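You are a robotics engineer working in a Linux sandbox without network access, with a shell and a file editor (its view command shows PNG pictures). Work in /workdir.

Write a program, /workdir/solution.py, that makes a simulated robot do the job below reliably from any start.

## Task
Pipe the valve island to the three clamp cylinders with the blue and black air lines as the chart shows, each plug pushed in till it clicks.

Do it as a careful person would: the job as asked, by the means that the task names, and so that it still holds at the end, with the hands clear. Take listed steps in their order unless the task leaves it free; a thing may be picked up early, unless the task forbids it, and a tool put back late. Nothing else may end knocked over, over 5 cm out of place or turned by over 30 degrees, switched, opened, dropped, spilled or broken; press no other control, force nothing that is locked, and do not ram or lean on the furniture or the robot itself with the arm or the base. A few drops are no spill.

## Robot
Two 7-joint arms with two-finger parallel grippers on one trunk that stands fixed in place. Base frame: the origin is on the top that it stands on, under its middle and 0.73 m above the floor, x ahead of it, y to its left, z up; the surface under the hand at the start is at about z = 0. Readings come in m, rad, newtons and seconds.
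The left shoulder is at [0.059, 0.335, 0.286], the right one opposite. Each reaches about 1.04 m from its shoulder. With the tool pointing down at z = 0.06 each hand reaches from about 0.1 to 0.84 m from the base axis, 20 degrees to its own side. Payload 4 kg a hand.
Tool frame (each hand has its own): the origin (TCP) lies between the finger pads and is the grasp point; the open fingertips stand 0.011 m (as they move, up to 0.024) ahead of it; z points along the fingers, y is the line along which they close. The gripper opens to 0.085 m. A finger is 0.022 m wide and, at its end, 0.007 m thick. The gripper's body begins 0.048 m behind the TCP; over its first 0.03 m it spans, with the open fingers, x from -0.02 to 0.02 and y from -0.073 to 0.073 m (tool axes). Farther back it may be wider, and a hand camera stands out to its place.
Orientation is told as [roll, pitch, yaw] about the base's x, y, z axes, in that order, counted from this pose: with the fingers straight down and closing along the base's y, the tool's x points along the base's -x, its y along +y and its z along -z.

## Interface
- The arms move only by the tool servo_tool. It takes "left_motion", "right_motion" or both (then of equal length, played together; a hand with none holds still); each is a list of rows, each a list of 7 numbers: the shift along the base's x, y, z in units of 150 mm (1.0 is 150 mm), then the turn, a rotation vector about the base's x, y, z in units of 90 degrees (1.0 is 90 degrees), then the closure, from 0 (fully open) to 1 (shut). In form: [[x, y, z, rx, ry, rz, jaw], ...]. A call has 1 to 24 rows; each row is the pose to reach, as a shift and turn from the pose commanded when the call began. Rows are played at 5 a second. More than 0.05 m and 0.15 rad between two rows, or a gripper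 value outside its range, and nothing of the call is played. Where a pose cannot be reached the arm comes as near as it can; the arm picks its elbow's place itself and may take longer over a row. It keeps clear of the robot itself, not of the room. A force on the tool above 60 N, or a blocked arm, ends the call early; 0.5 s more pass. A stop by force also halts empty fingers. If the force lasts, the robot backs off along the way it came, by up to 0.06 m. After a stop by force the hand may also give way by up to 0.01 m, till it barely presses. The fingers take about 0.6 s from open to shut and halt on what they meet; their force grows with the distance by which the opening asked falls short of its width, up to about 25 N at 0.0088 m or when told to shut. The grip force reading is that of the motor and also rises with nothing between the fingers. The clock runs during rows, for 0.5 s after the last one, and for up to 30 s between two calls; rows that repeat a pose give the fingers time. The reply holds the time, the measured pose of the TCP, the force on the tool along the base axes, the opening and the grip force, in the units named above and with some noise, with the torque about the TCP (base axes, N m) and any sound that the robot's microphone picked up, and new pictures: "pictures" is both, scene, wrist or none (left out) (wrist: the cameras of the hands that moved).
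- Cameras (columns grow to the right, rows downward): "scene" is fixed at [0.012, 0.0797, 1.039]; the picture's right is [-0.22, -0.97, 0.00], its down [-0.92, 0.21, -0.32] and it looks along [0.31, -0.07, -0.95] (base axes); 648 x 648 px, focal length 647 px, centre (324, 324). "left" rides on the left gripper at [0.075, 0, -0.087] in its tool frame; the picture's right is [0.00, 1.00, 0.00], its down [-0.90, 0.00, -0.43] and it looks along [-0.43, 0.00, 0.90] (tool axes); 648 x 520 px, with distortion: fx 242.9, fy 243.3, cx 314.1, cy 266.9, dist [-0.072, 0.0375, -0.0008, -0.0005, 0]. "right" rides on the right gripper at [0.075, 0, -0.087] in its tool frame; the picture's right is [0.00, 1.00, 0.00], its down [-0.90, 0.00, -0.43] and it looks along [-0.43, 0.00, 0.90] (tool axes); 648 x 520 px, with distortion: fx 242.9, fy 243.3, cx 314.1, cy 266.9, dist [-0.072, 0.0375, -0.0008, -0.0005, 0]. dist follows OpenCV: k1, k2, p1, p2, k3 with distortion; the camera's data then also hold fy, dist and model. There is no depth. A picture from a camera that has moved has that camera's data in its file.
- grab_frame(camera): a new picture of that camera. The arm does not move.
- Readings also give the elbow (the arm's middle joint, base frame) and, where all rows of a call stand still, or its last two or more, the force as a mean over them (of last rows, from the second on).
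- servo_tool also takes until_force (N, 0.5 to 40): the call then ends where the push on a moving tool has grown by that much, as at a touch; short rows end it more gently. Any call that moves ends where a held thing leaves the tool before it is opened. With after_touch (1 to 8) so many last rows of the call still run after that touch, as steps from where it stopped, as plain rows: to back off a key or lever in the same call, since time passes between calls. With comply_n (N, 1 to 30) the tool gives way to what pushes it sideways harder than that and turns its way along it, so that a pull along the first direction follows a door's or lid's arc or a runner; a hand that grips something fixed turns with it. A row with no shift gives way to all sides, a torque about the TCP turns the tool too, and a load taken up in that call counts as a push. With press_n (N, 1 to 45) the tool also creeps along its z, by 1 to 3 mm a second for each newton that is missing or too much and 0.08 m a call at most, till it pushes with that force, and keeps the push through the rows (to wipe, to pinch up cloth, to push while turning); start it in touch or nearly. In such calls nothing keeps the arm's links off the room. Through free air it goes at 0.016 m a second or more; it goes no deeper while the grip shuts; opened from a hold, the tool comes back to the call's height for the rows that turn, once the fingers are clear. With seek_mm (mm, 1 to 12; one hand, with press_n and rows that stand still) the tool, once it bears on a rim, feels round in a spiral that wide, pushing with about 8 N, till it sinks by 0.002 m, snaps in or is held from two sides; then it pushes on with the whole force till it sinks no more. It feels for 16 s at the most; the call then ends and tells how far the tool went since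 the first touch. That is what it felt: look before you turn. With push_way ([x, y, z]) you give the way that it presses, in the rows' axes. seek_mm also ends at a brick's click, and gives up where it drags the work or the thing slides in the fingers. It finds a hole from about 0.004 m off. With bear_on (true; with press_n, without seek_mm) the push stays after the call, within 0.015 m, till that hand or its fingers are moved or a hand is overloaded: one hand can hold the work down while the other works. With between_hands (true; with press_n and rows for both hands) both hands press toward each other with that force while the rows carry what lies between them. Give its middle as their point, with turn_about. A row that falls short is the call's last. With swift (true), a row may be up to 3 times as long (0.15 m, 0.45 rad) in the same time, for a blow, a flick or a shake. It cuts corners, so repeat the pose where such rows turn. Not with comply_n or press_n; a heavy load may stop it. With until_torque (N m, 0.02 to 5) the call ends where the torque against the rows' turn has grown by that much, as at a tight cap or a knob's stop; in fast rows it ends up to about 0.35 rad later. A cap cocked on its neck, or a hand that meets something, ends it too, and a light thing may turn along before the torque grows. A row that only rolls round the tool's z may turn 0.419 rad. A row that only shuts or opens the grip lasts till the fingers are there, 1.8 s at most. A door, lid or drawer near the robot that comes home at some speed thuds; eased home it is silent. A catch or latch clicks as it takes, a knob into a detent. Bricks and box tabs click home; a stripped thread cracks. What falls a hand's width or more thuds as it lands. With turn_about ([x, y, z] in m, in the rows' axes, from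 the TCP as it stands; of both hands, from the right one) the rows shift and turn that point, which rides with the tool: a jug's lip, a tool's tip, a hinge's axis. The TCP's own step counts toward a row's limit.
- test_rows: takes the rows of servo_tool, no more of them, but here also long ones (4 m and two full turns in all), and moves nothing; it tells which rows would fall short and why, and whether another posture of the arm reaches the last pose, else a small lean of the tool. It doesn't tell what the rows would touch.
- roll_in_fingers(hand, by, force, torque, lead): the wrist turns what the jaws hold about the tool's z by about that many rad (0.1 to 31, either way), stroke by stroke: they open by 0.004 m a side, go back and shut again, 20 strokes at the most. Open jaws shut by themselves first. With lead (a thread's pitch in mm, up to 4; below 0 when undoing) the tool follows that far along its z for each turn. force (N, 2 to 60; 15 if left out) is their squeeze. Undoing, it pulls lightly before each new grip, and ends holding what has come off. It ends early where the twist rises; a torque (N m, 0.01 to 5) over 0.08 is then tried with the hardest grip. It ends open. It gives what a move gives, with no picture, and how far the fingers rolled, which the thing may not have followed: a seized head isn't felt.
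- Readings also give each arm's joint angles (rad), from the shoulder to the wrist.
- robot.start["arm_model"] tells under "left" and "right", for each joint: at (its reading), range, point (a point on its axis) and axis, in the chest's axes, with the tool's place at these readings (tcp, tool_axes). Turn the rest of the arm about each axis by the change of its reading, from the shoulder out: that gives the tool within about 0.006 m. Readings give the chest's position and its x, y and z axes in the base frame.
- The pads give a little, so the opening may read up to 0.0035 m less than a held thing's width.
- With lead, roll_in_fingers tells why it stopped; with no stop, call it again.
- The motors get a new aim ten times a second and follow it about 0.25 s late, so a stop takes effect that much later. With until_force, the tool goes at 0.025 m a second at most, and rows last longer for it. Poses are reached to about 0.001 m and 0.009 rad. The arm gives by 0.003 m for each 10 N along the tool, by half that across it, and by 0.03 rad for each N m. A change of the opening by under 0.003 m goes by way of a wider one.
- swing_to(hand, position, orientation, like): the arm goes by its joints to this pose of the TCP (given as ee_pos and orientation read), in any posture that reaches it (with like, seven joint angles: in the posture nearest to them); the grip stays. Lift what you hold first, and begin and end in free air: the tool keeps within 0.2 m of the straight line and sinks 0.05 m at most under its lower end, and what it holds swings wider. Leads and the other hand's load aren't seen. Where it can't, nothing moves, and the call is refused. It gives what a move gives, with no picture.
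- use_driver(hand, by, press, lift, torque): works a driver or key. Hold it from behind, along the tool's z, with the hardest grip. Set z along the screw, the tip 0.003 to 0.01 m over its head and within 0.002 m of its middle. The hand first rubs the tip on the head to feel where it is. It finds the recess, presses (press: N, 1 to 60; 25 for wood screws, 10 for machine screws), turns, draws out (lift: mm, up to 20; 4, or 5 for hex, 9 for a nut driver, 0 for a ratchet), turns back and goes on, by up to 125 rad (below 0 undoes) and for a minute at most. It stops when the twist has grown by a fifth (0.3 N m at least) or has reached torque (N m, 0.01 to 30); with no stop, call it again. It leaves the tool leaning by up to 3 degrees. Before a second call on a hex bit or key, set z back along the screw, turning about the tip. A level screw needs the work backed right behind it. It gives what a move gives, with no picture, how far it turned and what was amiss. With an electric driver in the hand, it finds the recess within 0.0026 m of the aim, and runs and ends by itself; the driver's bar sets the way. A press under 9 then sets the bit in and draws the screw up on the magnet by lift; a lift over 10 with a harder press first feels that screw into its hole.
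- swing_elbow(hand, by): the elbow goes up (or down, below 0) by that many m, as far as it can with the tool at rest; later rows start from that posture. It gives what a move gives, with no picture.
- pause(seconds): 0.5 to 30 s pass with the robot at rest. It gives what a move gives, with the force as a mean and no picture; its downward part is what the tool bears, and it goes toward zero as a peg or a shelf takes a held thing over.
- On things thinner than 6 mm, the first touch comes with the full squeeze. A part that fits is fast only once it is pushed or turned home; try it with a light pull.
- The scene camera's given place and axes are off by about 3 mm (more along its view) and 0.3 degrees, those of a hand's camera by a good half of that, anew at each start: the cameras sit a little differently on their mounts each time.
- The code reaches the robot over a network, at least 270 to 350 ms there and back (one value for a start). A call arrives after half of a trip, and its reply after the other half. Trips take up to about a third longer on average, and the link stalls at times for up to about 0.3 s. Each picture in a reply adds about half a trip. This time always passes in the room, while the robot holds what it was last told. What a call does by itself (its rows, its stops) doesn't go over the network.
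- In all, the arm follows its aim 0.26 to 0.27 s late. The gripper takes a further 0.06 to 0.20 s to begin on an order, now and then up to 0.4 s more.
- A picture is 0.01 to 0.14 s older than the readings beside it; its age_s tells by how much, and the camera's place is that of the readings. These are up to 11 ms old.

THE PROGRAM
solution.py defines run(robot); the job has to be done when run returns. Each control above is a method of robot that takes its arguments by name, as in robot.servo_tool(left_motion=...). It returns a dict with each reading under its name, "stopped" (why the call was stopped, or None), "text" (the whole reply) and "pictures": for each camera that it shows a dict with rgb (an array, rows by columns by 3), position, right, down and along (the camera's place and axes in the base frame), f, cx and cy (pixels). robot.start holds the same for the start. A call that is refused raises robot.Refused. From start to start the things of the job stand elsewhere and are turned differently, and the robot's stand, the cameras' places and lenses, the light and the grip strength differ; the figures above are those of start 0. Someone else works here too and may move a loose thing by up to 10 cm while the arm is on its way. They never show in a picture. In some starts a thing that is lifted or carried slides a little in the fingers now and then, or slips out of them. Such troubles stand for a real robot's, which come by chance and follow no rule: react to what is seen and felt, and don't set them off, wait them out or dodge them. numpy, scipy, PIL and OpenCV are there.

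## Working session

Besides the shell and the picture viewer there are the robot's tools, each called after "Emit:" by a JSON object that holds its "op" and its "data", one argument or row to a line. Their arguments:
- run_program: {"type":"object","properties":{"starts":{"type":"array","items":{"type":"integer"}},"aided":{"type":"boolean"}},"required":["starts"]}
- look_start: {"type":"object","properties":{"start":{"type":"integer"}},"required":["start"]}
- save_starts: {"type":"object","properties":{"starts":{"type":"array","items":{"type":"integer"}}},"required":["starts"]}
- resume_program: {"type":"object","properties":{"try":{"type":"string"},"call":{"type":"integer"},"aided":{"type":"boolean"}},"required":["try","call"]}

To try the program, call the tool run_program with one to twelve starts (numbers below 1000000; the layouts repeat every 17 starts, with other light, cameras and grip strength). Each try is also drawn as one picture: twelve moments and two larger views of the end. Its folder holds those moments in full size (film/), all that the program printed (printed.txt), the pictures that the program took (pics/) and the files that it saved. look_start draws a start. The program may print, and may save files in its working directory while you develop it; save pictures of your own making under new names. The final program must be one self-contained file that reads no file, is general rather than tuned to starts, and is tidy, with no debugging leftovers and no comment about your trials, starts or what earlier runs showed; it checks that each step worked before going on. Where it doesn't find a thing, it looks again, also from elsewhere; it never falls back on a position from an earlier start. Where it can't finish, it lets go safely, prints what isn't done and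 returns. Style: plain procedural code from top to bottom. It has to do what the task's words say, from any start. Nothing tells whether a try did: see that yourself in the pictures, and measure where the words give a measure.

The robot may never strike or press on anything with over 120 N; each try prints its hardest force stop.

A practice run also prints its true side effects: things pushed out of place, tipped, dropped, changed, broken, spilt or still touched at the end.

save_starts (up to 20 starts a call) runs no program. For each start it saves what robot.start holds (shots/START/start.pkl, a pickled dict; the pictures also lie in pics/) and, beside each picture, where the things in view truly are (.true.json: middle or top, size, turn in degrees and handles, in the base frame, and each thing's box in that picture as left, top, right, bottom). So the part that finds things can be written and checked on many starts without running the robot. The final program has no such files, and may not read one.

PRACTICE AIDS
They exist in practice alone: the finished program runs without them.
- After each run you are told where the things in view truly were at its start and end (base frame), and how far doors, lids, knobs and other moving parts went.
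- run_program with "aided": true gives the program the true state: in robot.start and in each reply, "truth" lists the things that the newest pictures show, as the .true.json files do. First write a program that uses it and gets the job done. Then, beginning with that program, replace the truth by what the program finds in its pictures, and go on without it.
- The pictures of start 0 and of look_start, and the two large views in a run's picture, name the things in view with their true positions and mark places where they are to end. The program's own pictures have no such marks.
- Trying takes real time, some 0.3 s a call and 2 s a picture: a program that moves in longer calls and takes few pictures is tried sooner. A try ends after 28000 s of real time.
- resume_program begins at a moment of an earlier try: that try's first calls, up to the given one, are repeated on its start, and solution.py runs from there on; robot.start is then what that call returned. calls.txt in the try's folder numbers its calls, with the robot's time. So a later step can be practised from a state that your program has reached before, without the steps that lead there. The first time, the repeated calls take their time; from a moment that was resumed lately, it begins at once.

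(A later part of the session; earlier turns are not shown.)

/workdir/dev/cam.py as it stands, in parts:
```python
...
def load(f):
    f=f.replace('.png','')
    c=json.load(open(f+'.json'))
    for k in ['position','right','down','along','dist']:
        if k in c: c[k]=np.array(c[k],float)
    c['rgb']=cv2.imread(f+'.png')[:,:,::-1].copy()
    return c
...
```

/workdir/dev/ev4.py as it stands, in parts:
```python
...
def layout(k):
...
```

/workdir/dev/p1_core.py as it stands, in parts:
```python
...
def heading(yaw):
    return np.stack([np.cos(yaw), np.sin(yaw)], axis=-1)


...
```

```bash
cd /workdir; cat dev/p6_plug.py dev/p7_plan.py dev/main.py dev/debug.py dev/build.sh dev/lib.py
```

```text
# ---------------------------------------------------------------- plugging in

def hand_for(socket):
    return "left" if socket.isdigit() else "right"


def pulls_taut(cell, hand, anchor):
    """Whether the held plug is on the line that hangs from anchor: drawn away from there, that line gets taut."""
    root = root_of(cell, anchor) + 0.018 * UP
    for slant in (0.15, 0.25, 0.35, 0.45):
        away = np.array([-np.sin(slant), SIDE[hand] * np.cos(slant), 0.06])
        axes = tool_axes(np.arctan2(away[1], away[0]))
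        start, end = root + (LINE_LENGTH - 0.04) * away, root + (LINE_LENGTH + 0.05) * away
        if has_room(cell, hand, end, axes, 0.016, 0.02) and postures(cell, hand, end, axes) and swing(cell, hand, start, axes):
            taut = not slide(cell, hand, end, step=0.004, until_force=3)
            note("taut", np.linalg.norm(tcp_of(cell, hand) - root), taut)
            slide(cell, hand, start)
            return taut
    return None


def line_up(cell, hand, place):
    """Brings the TCP to within a hair of this place across the sockets' axis."""
    for _ in range(3):
        if np.abs(tcp_of(cell, hand) - place)[1:].max() > 0.0007:
            slide(cell, hand, place)


def push(cell, hand):
    """Pushes the held plug ahead till it is stopped; True if it clicked."""
    slide(cell, hand, tcp_of(cell, hand) + (0.044, 0, 0), step=0.002, until_force=18)
    return heard(cell, "snap")


def push_home(cell, hand, place):
    """Takes a fresh grip at this place on a plug that sits in its socket and pushes; True if it clicked."""
    slide(cell, hand, gap=PLUG_OPENING)
    slide(cell, hand, place, tool_axes(), step=0.02)
    slide(cell, hand, gap=0)
    return holds_plug(cell, hand) and push(cell, hand)


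def plug_in(cell, hand, socket, hang):
    """Puts the held plug, whose axis is hang below the TCP, into a socket; True if it clicked."""
    mouth = socket_place(cell, socket) + hang * UP
    before = mouth - (STEM_END + GRIP_BACK + 0.008, 0, 0)
    make_way(cell, hand, mouth)
    if not (swing(cell, hand, before + (-0.025, 0, 0.05), tool_axes()) and holds_plug(cell, hand)):
        return False
    slide(cell, hand, before, tool_axes(), step=0.02)
    unit, fit = fit_rings(look(cell, [hand]), cell["unit"], [socket], 0.005)
    note("ring", (unit - cell["unit"]) * 1000, fit)
    if fit > 0.3:
        mouth[1] = before[1] = unit[1] + SOCKET_Y[socket]
    line_up(cell, hand, before)
    clicked = holds_plug(cell, hand) and push(cell, hand)
    note("depth", (tcp_of(cell, hand) - mouth) * 1000, clicked)
    if not clicked and holds_plug(cell, hand) and tcp_of(cell, hand)[0] < mouth[0] - 0.021:
        slide(cell, hand, press_n=16, seek_mm=5, push_way=[1, 0, 0])
        clicked = heard(cell, "snap")
        note("seek depth", (tcp_of(cell, hand) - mouth) * 1000, clicked)
    for _ in range(2):
        if not clicked and holds_plug(cell, hand) and tcp_of(cell, hand)[0] > mouth[0] - 0.021:
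            clicked = push_home(cell, hand, mouth - (0.0215, 0, 0))
            note("home depth", (tcp_of(cell, hand) - mouth) * 1000, clicked)
    if not clicked:
        slide(cell, hand, before, step=0.01)
        slide(cell, hand, before + (-0.025, 0, 0.05))
    return clicked


def check_sockets(cell):
    """After a pop: feels for each fitted plug and pushes it home again, and notes the sockets that are empty."""
    cell["popped"] = False
    for socket in sorted(cell["plugged"], key=SOCKET_Y.get):
        hand, place = hand_for(socket), socket_place(cell, socket) + (-0.0215, 0, 0.0185)
        make_way(cell, hand, place)
        if swing(cell, hand, place + (-0.01, 0, 0.07), tool_axes()):
            push_home(cell, hand, place)
            if not holds_plug(cell, hand):
                cell["plugged"].remove(socket)
            let_go(cell, hand)


def fit_end(cell, table, end):
    """Plugs one end of a line into its socket, or else moves it to where it can be gripped better."""
    socket, anchor, plug = end["socket"], end["anchor"], end["plug"]
    hand, tried = hand_for(socket), setbacks(cell, end["place"])
    cell["setbacks"].append(end["place"])
    if not end["ready"] or tried % 3 == 2:
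        drag_clear(cell, table, end["path"], hand, anchor)
        return
    grip = pick_plug(cell, hand, plug)
    if grip is None:
        return
    if anchor and not end["sure"] and pulls_taut(cell, hand, anchor) is False:
        cell["strangers"] += [plug["place"]] * holds_plug(cell, hand)
        lay_down(cell, hand, *grip)
        return
    cell["begun"] = end["leaves"]
    if plug_in(cell, hand, socket, grip[0][2] - BODY_FLAT):
        cell["plugged"].add(socket)
        cell["setbacks"], cell["strangers"] = [], []
        let_go(cell, hand)
    else:
        lay_down(cell, hand, *plug_grip(bare_spot(cell, table, hand, plug, anchor)))


# ---------------------------------------------------------------- what to do next

def on_table_map(view, point):
    """Where a raised point shows on this view's map of the table."""
    ray = point - view["position"]
    return (view["position"] + ray * (BODY_FLAT - view["position"][2]) / ray[2])[:2]


def among(place, places):
    return any(np.linalg.norm(place - other) < 0.02 for other in places)


def follow(table, plug, plugs):
    """Traces the tube from a plug to the others of its colour."""
    others = [other for other in plugs if other["colour"] == plug["colour"] and not among(other["place"], [plug["place"]])]
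    return trace(table, plug["colour"], tail_of(plug), plug["yaw"] + np.pi, others)


def other_places(plugs, colour, places):
    """Where the plain plugs of this colour lie, but for those at the given places."""
    found = list(places)
    for plug in plugs:
        if plug["colour"] == colour and plug["fit"] > PLAIN_FIT and not among(plug["place"], found):
            found.append(plug["place"])
    return found[len(places):]


def doubt(cell, plug):
    return 0.5 * setbacks(cell, plug["place"]) + 12 * max(0, PLAIN_FIT + 0.03 - plug["fit"])


def describe_end(cell, socket, anchor, plug, path):
    return {"socket": socket, "anchor": anchor, "plug": plug, "path": path, "place": plug["place"] if plug else path[0],
            "ready": bool(plug) and can_grip(cell, hand_for(socket), *plug_grip(plug), PLUG_OPENING)}


def first_end(cell, table, plugs, rows):
    """The best end to begin a new line with: lines near the unit first, before others hang over them.

    An end that can't be gripped goes before its mate, so that it is drawn clear while the line is still loose."""
    options = []
    for plug in plugs:
        row = next((row for row in rows if row[1] == plug["colour"]), None)
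        if row is None:
            continue
        (score, path, mate), *rest = follow(table, plug, plugs)
        far = mate["place"] if mate else path[-1]
        end = describe_end(cell, row[0] if plug["place"][1] > far[1] else row[2], None, plug, path)
        rival = max([s for s, _, other in rest if other and not among(other["place"], [far])], default=-99)
        end["leaves"] = {"near": far, "others": other_places(plugs, plug["colour"], [plug["place"], far]),
                         "sure": bool(mate) and score > -22 and score > rival + 8}
        pull = np.linalg.norm(far - root_of(cell, end["socket"])[:2]) - 0.44
        cost = (-6 * path[:, 0].mean() - 0.35 * (not end["ready"]) + doubt(cell, plug) + min(clutter(table, plug), 0.1)
                + max(0, pull) + 0.03 * max(0, -score - 20))
        options.append((cost, end, score, rival))
    options.sort(key=lambda option: option[0])
    note("first end", [(round(float(o[0]), 2), o[1]["socket"], np.round(o[1]["place"], 3).tolist(), round(o[1]["plug"]["fit"], 2), o[1]["ready"], round(o[2]), round(o[3])) for o in options[:3]])
    return options[0][1] if options else None


def second_end(cell, views, table, plugs, colour, anchor, socket):
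    """The loose end of the line that hangs from anchor: the plug that belongs to no other line."""
    begun, plugs = cell["begun"], [plug for plug in plugs if plug["colour"] == colour]
    loose = sum(c == colour and s not in cell["plugged"] for valve, c, port in cell["chart"] for s in (valve, port))
    calm = len(begun["others"]) == loose - 1 and all(among(other, [p["place"] for p in plugs]) for other in begun["others"])
    root = on_table_map(views[HANDS.index(hand_for(anchor))], root_of(cell, anchor))
    end = describe_end(cell, socket, anchor, None, trace(table, colour, root, np.pi, [])[0][1][::-1])
    options = [(3.5 + setbacks(cell, end["place"]), end, 0)]
    for plug in plugs:
        score, path, mate = follow(table, plug, plugs)[0]
        end, known = describe_end(cell, socket, anchor, plug, path), among(plug["place"], begun["others"])
        end["sure"] = loose == 1 or (begun["sure"] and calm and not known)
        end["leaves"] = {"near": plug["place"], "others": other_places(plugs, colour, [plug["place"]]), "sure": True}
        cost = (known + 4 * min(np.linalg.norm(plug["place"] - begun["near"]), 0.25) + 0.03 * bool(mate) * max(0, score + 35)
                + doubt(cell, plug) + 2 * sum(among(plug["place"], [place]) for place in cell["strangers"])
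                + 3 * (not within_line(cell, anchor, plug["place"], LINE_LENGTH + 0.07)))
        options.append((cost, end, score))
    options.sort(key=lambda option: option[0])
    note("second end", anchor, socket, "calm", calm, begun["sure"], [(round(float(o[0]), 2), np.round(o[1]["place"], 3).tolist(), o[1]["plug"] and round(o[1]["plug"]["fit"], 2), o[1]["ready"], o[1].get("sure"), round(o[2])) for o in options[:3]])
    return options[0][1]


def next_end(cell, views):
    """Maps the table and picks the end to work on: that of a half-fitted line, or else one of a new line."""
    x, y = cell["unit"]
    table = map_table(cell, views, (0.07, x + 0.1), (y - 0.5, cell["wall"]))
    seated = [on_table_map(views[HANDS.index(hand_for(s))], socket_place(cell, s) - (0.02, 0, 0)) for s in cell["plugged"]]
    plugs = [plug for plug in find_plugs(table) if not among(plug["place"], seated)]
    for valve, colour, cylinder in cell["chart"]:
        for anchor, socket in ((valve, cylinder), (cylinder, valve)):
            if anchor in cell["plugged"] and socket not in cell["plugged"]:
                return table, plugs, second_end(cell, views, table, plugs, colour, anchor, socket)
    rows = [row for row in cell["chart"] if row[0] not in cell["plugged"]]
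    return table, plugs, first_end(cell, table, plugs, sorted(rows, key=lambda row: SOCKET_Y[row[0]] - SOCKET_Y[row[2]]))


def get_bearings(cell):
    """Finds the wall and the unit, checks the cameras' mounts and reads the chart; True if all that worked."""
    seen = [[make_view(cell["now"], hand, CAMERA_MOUNT) for hand in HANDS]]
    cell["wall"], cell["unit"] = find_wall(seen[0][0]), find_unit(seen[0])
    x, y = cell["unit"]
    swing(cell, "left", *lookout(cell, "left"))
    swing(cell, "right", np.array([x - 0.04, y + 0.02, 0.36]), tool_axes(0, 0.6))
    seen.append(look(cell, HANDS))
    seen.append(look_out(cell))
    for hand, views in zip(HANDS, zip(*seen)):
        cell["mount"][hand] = fit_mount(views)
    views = [make_view(cell["now"], hand, cell["mount"][hand]) for hand in HANDS]
    cell["unit"] = find_unit(views)
    cell["chart"] = read_chart(cell, seen[1][1])
    note("bearings", cell["unit"], cell["wall"], cell["chart"] is not None, [np.round((cell["mount"][h] - CAMERA_MOUNT) * 1000, 1).tolist() for h in HANDS])
    return cell["chart"] is not None


def run(robot):
    cell = {"robot": robot, "now": robot.start, "arms": robot.start.get("arm_model"), "jaw": dict.fromkeys(HANDS, 0.0),
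            "mount": dict.fromkeys(HANDS, CAMERA_MOUNT), "plugged": set(), "popped": False, "setbacks": [], "strangers": []}
    if "_CELL" in globals():
        cell.update(_CELL)
    elif not get_bearings(cell):
        return
    idle = 0
    for n in range(40):
        if cell["popped"]:
            check_sockets(cell)
        views = look_out(cell)
        table, plugs, end = next_end(cell, views)
        show(n, cell, table, plugs, end)
        if len(cell["plugged"]) == 12 or idle > 5:
            break
        count = len(cell["plugged"])
        if end:
            fit_end(cell, table, end)
        idle = 0 if len(cell["plugged"]) > count else idle + 1
        note("=== round", n, "socket", end and end["socket"], "OK" if idle == 0 else "--")
    print("plugged", len(cell["plugged"]), "rounds", n)
    verdict(cell)


# ---- debug wrapper (development only)
import pickle as _pk, time as _tm
_run = run
_LOG = open("log.txt", "w")
_REPLIES = []
def note(*a):
    print(*[np.round(x, 4).tolist() if isinstance(x, (np.ndarray, float, np.floating)) else x for x in a], file=_LOG, flush=True)
def show(n, cell, table, plugs, end):
    im = np.dstack([255 - 255 * table["black"], 255 - 255 * table["dark"], 255 - 255 * table["dark"]]).clip(0, 255).astype(np.uint8)
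    f = lambda q: tuple((((q - table["origin"]) / 0.001 + .5))[::-1].astype(int).tolist())
    for p in plugs: cv2.arrowedLine(im, f(p["place"]), f(p["place"] + 0.035 * heading(p["yaw"])), (0, 0, 255), 1)
    if end:
        for q in end["path"][::2]: cv2.circle(im, f(q), 2, (0, 200, 0), -1)
        cv2.circle(im, f(end["place"]), 25, (0, 200, 0), 1)
    im = np.ascontiguousarray(im[::-1, ::-1])
    cv2.putText(im, "%d %s" % (n, end and end["socket"]), (5, 25), 0, 0.8, (0, 0, 0), 2)
    cv2.imwrite("map%02d.png" % n, im)
    _pk.dump({k: v for k, v in cell.items() if k not in ("robot", "now")} | {"call": cell["robot"].n, "pic": cell["robot"].pic}, open("cell%02d.pkl" % n, "wb"))
def verdict(cell):
    things = cell["now"].get("truth") or []
    out = []
    for t in things:
        if "line" in t["name"]: out.append([t["name"][:5]])
        elif "plug" in t["name"] and out:
            s = min(SOCKET_Y, key=lambda s: np.linalg.norm(socket_place(cell, s) - t["centre"]))
            out[-1].append(s if np.linalg.norm(socket_place(cell, s) - t["centre"]) < 0.012 else "-")
    good = [sorted(o[1:]) in [sorted([v, p]) for v, c, p in cell["chart"] if c in o[0]] for o in out if len(o) == 3]
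    if things: print("lines right", sum(good), "of", len(good), "" if all(good) else out)
class _Robot:
    def __init__(s, r): s.r = r; s.start = r.start; s.Refused = r.Refused; s.n = 0; s.pic = 0
    def __getattr__(s, name):
        def f(**kw):
            t = _tm.time()
            try: rep = getattr(s.r, name)(**kw)
            except s.Refused as e:
                note("   REFUSED", name, str(e)[:300]); raise
            s.n += 1
            if name == "test_rows": return rep
            hs = [h for h in HANDS if kw.get("hand") == h or h + "_motion" in kw]
            extra = {k: v for k, v in rep.items() if k not in s.start and "allow" not in k and k != "truth" and "mean force" not in k and not k.startswith("stopped")}
            opts = {k: v for k, v in kw.items() if k not in ("left_motion", "right_motion", "hand", "like", "position", "orientation", "pictures")}
            if rep.get("pictures"):
                s.pic += 1
                small = dict(rep); small["pictures"] = {c: {k: v for k, v in p.items() if k != "rgb"} for c, p in rep["pictures"].items()}
                small["pic"] = s.pic; small["call"] = s.n
                _REPLIES.append(small); _pk.dump(_REPLIES, open("replies.pkl", "wb"))
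            note("  #%d" % s.n, "%.0fs" % rep["clock"], "(%.1f)" % (_tm.time() - t), name[:5], ("pic%d" % s.pic) if rep.get("pictures") else "", opts or "",
                 *["%s p%s o%s F%s g%.4f e%.2f" % (h[0], rep[h + "_ee_pos"], np.round(np.degrees(rep[h + "_orientation"])).astype(int).tolist(), rep[h + "_ft_force"], rep[h + "_finger_gap"], rep[h + "_elbow"][1]) for h in hs],
                 ("STOP " + rep["stopped"].replace("the force on the tool changed by as much as was asked", "FORCE").replace("stopped in ", "")[:60]) if rep["stopped"] else "", extra or "")
            return rep
        return f
def run(robot):
    _run(_Robot(robot))
#!/bin/bash
# usage: build.sh main.py [cell.pkl]
cd /workdir
cat dev/p[1-8]_*.py $1 dev/debug.py > solution.py
if [ -n "$2" ]; then python3 - "$2" >> solution.py <<'PY'
import sys,pickle
print("_CELL = _pk.loads(%r)" % open(sys.argv[1],'rb').read())
PY
fi
python3 -m py_compile solution.py && wc -l solution.py
import pickle,time,sys,json,glob,os
def note(*a): print(*[np.round(x, 4).tolist() if isinstance(x, (np.ndarray, float, np.floating)) else x for x in a])
exec(''.join(open(f).read() for f in sorted(glob.glob('/workdir/dev/p[1-8]_*.py'))))
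np.set_printoptions(suppress=True,linewidth=170,precision=4)
def load_run(d):
    """replies with pictures restored from pics/"""
    reps=pickle.load(open(d+'/replies.pkl','rb'))
    files={}
    for f in sorted(glob.glob(d+'/pics/*.png')):
        n,c=os.path.basename(f)[:-4].split('_'); files.setdefault(int(n),{})[c]=f
    keys=[k for k in sorted(files) if k>0]
    for r,k in zip(reps,keys):
        r['files']=files[k]
    return reps
def with_rgb(r):
    for c,p in r['pictures'].items():
        if 'rgb' not in p: p['rgb']=cv2.imread(r['files'][c])[...,::-1].copy()
    return r
def draw(table,plugs,paths=(),sc=1):
    im=np.dstack([255-255*table['black'],255-255*table['dark'],255-255*table['dark']]).clip(0,255).astype(np.uint8)
    im=cv2.resize(im,None,fx=sc,fy=sc)
    f=lambda q: tuple((((q-table['origin'])/0.001+.5)*sc)[::-1].astype(int).tolist())
    for k,path in enumerate(paths):
        col=[(0,200,0),(0,140,255),(200,0,200),(200,200,0),(0,0,255),(100,100,0)][k%6]
        for q in path[::2]: cv2.circle(im,f(q),1,col,-1)
    for p in plugs:
        cv2.arrowedLine(im,f(p['place']),f(p['place']+0.035*heading(p['yaw'])),(0,0,255),1)
    return np.ascontiguousarray(im[::-1,::-1])
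```

```bash
cd /workdir; cat dev/ev4.py dev/ev6.py dev/ev7.py dev/brief.sh dev/mont.py; ls runs; ls runs/017_start7 | head -50
```

```text
exec(open('/workdir/dev/lib.py').read())
def layout(k):
    st=pickle.load(open(f'/workdir/shots/{k}/start.pkl','rb'))
    plugs=[]
    for f in glob.glob(f'/workdir/shots/{k}/pics/*.true.json'):
        for t in json.load(open(f))['things']:
            if 'plug' in t['name'] and all(np.linalg.norm(np.array(t['centre'][:2])-p['c'])>0.003 for p in plugs):
                yaw=wrap(np.radians(t['yaw']+90)); c=np.array(t['centre'][:2])
                plugs.append(dict(c=c,yaw=yaw,colour=t['name'].split()[0],place=c-0.0065*heading(yaw)))
    X=0.426 if k in (6,7,8,11) else 0.476
    Y={4:-.073,3:-.123,6:-.123,11:-.123,15:-.123,2:-.223,8:-.223,12:-.223,14:-.273}.get(k,-.173)
    cell={'now':st,'arms':st['arm_model'],'unit':np.array([X,Y]),'wall':Y+0.7,'plugged':set()}
    return cell,plugs
if __name__=='__main__':
    cell,_=layout(0); print(np.round(cell['arms']['left']['range'],2))
    for k in range(17):
        cell,plugs=layout(k)
        X,Y=cell['unit']
        out=[]
        for p in sorted(plugs,key=lambda p:-p['place'][0]):
            hand='left' if p['yaw']>0 else 'right'
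            pl,ax=plug_grip(p)
            span=np.linalg.norm(pl-WRIST*ax[:,2]-SHOULDER*(1,SIDE[hand],1)); cl=clearance(cell,pl+hand_outline(0.024)@ax.T)
            if cl<0.003: out.append('U%s(d%d,y%d,a%d)'%(hand[0],(X-p['place'][0])*1000,(p['place'][1]-Y)*1000,np.degrees(p['yaw'])))
            elif span<0.26: out.append('S%s%d'%(hand[0],span*1000))
        print(k,len(plugs),' '.join(out))
__name__='x'
exec(open('/workdir/dev/ev4.py').read())
ALL=pickle.load(open('/workdir/dev/all_plugs.pkl','rb'))
opts=sorted(itertools.product(range(-40,46,5),range(-35,36,5)),key=lambda o: (o[0] if o[0]>0 else -1.3*o[0])+2.5*abs(o[1]))
for k in range(17):
    cell,_=layout(k); X,Y=cell['unit']; out=[]
    for p in sorted(ALL[k],key=lambda p:-p['place'][0]):
        hand='left' if p['yaw']>0 else 'right'
        res='NONE'
        for t,l in opts:
            ax=tool_axes(p['yaw'],np.radians(t),np.radians(l))
            pl=np.r_[p['place']-GRIP_BACK*heading(p['yaw']),0.007]-ax@(-0.016*np.sin(np.radians(t))*0,0,0.017)
            pts=pl+hand_outline(0.022)@ax.T
            span=np.linalg.norm(pl-WRIST*ax[:,2]-SHOULDER*(1,SIDE[hand],1))
            if span>0.252 and clearance(cell,pts)>0.002 and pts[-6:,2].min()>0.02:
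                res='%d/%d'%(t,l*SIDE[hand]); break
        if res!='0/0': out.append(('U' if p['place'][0]>X-0.07 else 'S')+hand[0]+res+('(d%d)'%((X-p['place'][0])*1000) if p['place'][0]>X-0.07 else ''))
    print(k,' '.join(out))
exec(open('/workdir/dev/lib.py').read())
def truth_plugs(r):
    out=[]
    for t in r.get('truth') or []:
        if 'plug' in t['name']:
            yaw=wrap(np.radians(t['yaw']+90)); c=np.array(t['centre'])
            out.append(dict(yaw=yaw,colour=t['name'].split()[0],place=c[:2]-0.0065*heading(yaw),z=c[2],tilt=t.get('tilt')))
    return out
def surveys(d):
    reps=load_run(d); bycall={r['call']:r for r in reps}
    for f in sorted(glob.glob(d+'/cell*.pkl')):
        cell=pickle.load(open(f,'rb')); yield int(f[-6:-4]),cell,with_rgb(bycall[cell['call']]),[r for r in reps if r['call']>cell['call']][:1]
if __name__=='__main__':
    rows=[]
    for d,ns in (('017_start1',(7,8,10)),('017_start0',(7,13)),('017_start7',(11,15,0))):
        for n,cell,r,nxt in surveys('/workdir/runs/'+d):
            if n not in ns or not nxt: continue
            r2=with_rgb(nxt[0]); h=list(r2['pictures'])[0]
            v2=make_view(r2,h,cell['mount'][h]); c=v2['tcp'][:2]
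            v=make_view(r,h,cell['mount'][h])
            ims=[top_view([w],(c[0]-0.05,c[0]+0.05),(c[1]-0.06,c[1]+0.06),0.007)[2][0][0][:100,:120] for w in (v,v2)]
            rows.append(np.hstack([cv2.resize(i[::-1,::-1,::-1],None,fx=3.5,fy=3.5,interpolation=cv2.INTER_CUBIC) for i in ims]))
    while len(rows)%2: rows.append(rows[0]*0)
    cv2.imwrite('/workdir/v/a.png',np.vstack([np.hstack(rows[k:k+2]) for k in range(0,len(rows),2)]))
#!/bin/bash
# the notes of a try without the calls
grep -v "^  #" runs/$1/log.txt | grep -v "^unit fits\|^close look \[(\|^ring" | sed 's/np.float64//g' | cut -c1-${2:-200}
import sys,cv2,numpy as np
# usage: mont.py out cols scale files...
out,cols,sc=sys.argv[1],int(sys.argv[2]),float(sys.argv[3])
ims=[]
for f in sys.argv[4:]:
    crop=None
    if ':' in f: f,c=f.split(':'); crop=list(map(int,c.split(',')))
    im=cv2.imread(f)
    if im.shape[:2]==(520,648): im=im[::-1,::-1]
    if crop: im=im[crop[1]:crop[3],crop[0]:crop[2]]
    im=cv2.resize(im,None,fx=sc,fy=sc,interpolation=cv2.INTER_CUBIC if sc>1 else cv2.INTER_AREA)
    cv2.putText(im,f.split('/')[-1][:-4],(3,12),0,0.45,(0,255,255),1)
    ims.append(im)
H=max(i.shape[0] for i in ims);W=max(i.shape[1] for i in ims)
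ims=[np.pad(i,((0,H-i.shape[0]),(0,W-i.shape[1]),(0,0))) for i in ims]
while len(ims)%cols: ims.append(ims[0]*0)
cv2.imwrite(out,np.vstack([np.hstack(ims[k:k+cols]) for k in range(0,len(ims),cols)]))
002_start0
003_start0
004_start0
005_start0
006_start0
006_start1
006_start2
006_start3
006_start4
006_start5
006_start6
006_start7
006_start8
007_start0
008_start10
008_start11
008_start12
008_start13
008_start14
008_start15
008_start16
008_start4
008_start8
008_start9
009_start14
009_start3
010_start14
010_start3
011_start0
012_start0
013_start0
014_start0
015_start0
016_start0
017_start0
017_start1
017_start3
017_start7
calls.txt
cell00.pkl
cell01.pkl
cell02.pkl
cell03.pkl
cell04.pkl
cell05.pkl
cell06.pkl
cell07.pkl
cell08.pkl
cell09.pkl
cell10.pkl
cell11.pkl
cell12.pkl
cell13.pkl
cell14.pkl
cell15.pkl
cell16.pkl
cell17.pkl
cell18.pkl
cell19.pkl
cell20.pkl
film
film.png
log.txt
map00.png
map01.png
map02.png
map03.png
map04.png
map05.png
map06.png
map07.png
map08.png
map09.png
map10.png
map11.png
map12.png
map13.png
map14.png
map15.png
map16.png
map17.png
map18.png
map19.png
map20.png
pics
printed.txt
replies.pkl
solution.py
```

View /workdir/start0/pics/000_scene.png

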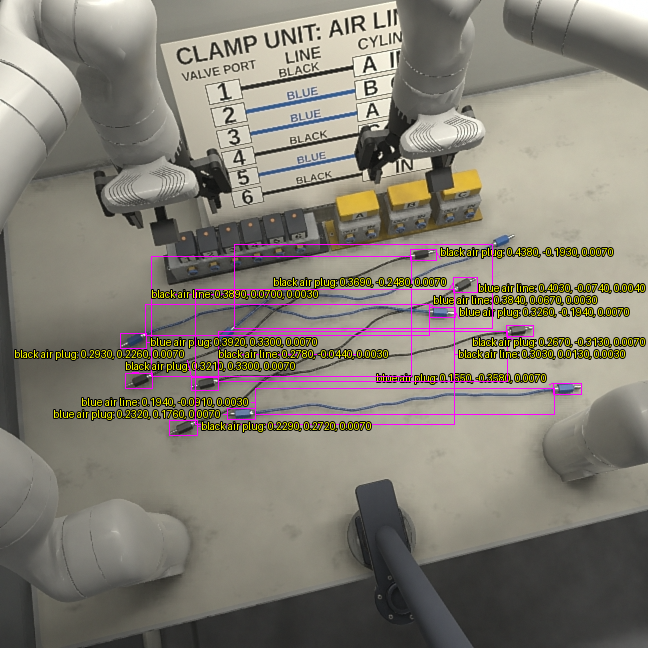

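```bash
cd /workdir; cat > dev/ev8.py <<'EOF'
__name__='x'
exec(open('/workdir/dev/ev4.py').read())
ALL=pickle.load(open('/workdir/dev/all_plugs.pkl','rb'))
print(ALL[0][:2])
im=np.full((3*330,6*330*0+1800,3),255,np.uint8)
tiles=[]
for k in range(17):
    cell,_=layout(k); X,Y=cell['unit']
    t=np.full((230,450,3),255,np.uint8)
    f=lambda q:(int((0.5-q[1])*450),int((0.52-q[0])*450))
    cv2.rectangle(t,f((X+0.04,Y+0.426)),f((X,Y-0.137)),(150,150,150),-1)
    for s in (-1,1): cv2.circle(t,f((0.06,s*0.335)),25,(150,150,150),-1); cv2.circle(t,f((0.06,s*0.335)),int(.255*450),(200,200,255),1)
    for p in ALL[k]:
        c=(255,0,0) if p['colour']=='blue' else (0,0,0)
        cv2.circle(t,f(p['place']),4,c,-1); cv2.line(t,f(p['place']),f(p['place']-0.06*heading(p['yaw'])),c,1)
    cv2.putText(t,str(k),(5,20),0,.7,(0,0,255),2); cv2.rectangle(t,(0,0),(449,229),(0,0,0),1)
    tiles.append(t)
while len(tiles)%3: tiles.append(tiles[0]*0)
cv2.imwrite('/workdir/v/a.png',np.vstack([np.hstack(tiles[k:k+3]) for k in range(0,18,3)]))
EOF
python3 dev/ev8.py; python3 dev/ev6.py
```

```text
[{'c': array([0.232, 0.176]), 'yaw': np.float64(1.43116998663535), 'colour': 'blue', 'place': array([0.2311, 0.1696])}, {'c': array([ 0.155, -0.358]), 'yaw': np.float64(-1.7104226669544431), 'colour': 'blue', 'place': array([ 0.1559, -0.3516])}]
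0 Ur0/-15(d37) Ur-5/0(d42) Sr20/0 Sl5/0 Sl20/0 Sr35/15
1 UrNONE(d8) Ul0/-15(d34) Sr0/5 Sl5/0 Sr10/0 Sl20/0 Sl15/0
2 Ur0/-15(d31) Sl0/5 Sr5/0 Sl5/0 Sr-40/0
3 Ur0/-20(d21) Ul0/-5(d47) Sl-5/5 Sl-5/15 Sr25/0 Sl30/0 Sr10/0
4 Ur-5/-20(d20) Ul5/-20(d21) Sl-5/0 Sl-15/0
5 Ur0/-25(d18) Ul-5/-15(d32) Sl5/0 Sr0/5 Sl-5/10 Sr-5/10 Sr15/0
6 Ul0/-15(d34) Sl5/0 Sl0/5 Sl0/20 Sr10/0 Sl0/30 Sr20/0
7 Ul0/-20(d27) Ul0/-5(d49) Sr-5/0 Sr10/0 Sl0/20 Sl35/5 Sr30/0
8 UrNONE(d16) Ur0/-10(d44) Sr0/5 Sr35/0 Sl20/0 Sr-30/0 Sl15/0 Sr35/0
9 Ul0/-5(d49) Sr25/0 Sl10/0 Sr0/25
10 Ul-10/0(d26) Ur0/-10(d44) Sr10/0 Sr30/0 Sl25/0
11 Sl-5/0 Sr20/0 Sl25/0 Sr35/10 Sl30/0 Sr5/0 Sl5/15
12 Ul0/-20(d22) Sr0/5 Sr10/20 Sl20/0
13 Ur0/-5(d48) Sr5/5 Sl10/0 Sr30/0 Sl30/0
14 UlNONE(d11) Ur0/-5(d47) Sr-35/0
15 Ur-30/0(d32) Sl0/5 Sr5/0 Sl35/0 Sr20/0
16 Ul0/-30(d14) Ur0/-20(d25) Sr35/0 Sl20/0 Sr35/0 Sl35/15
```

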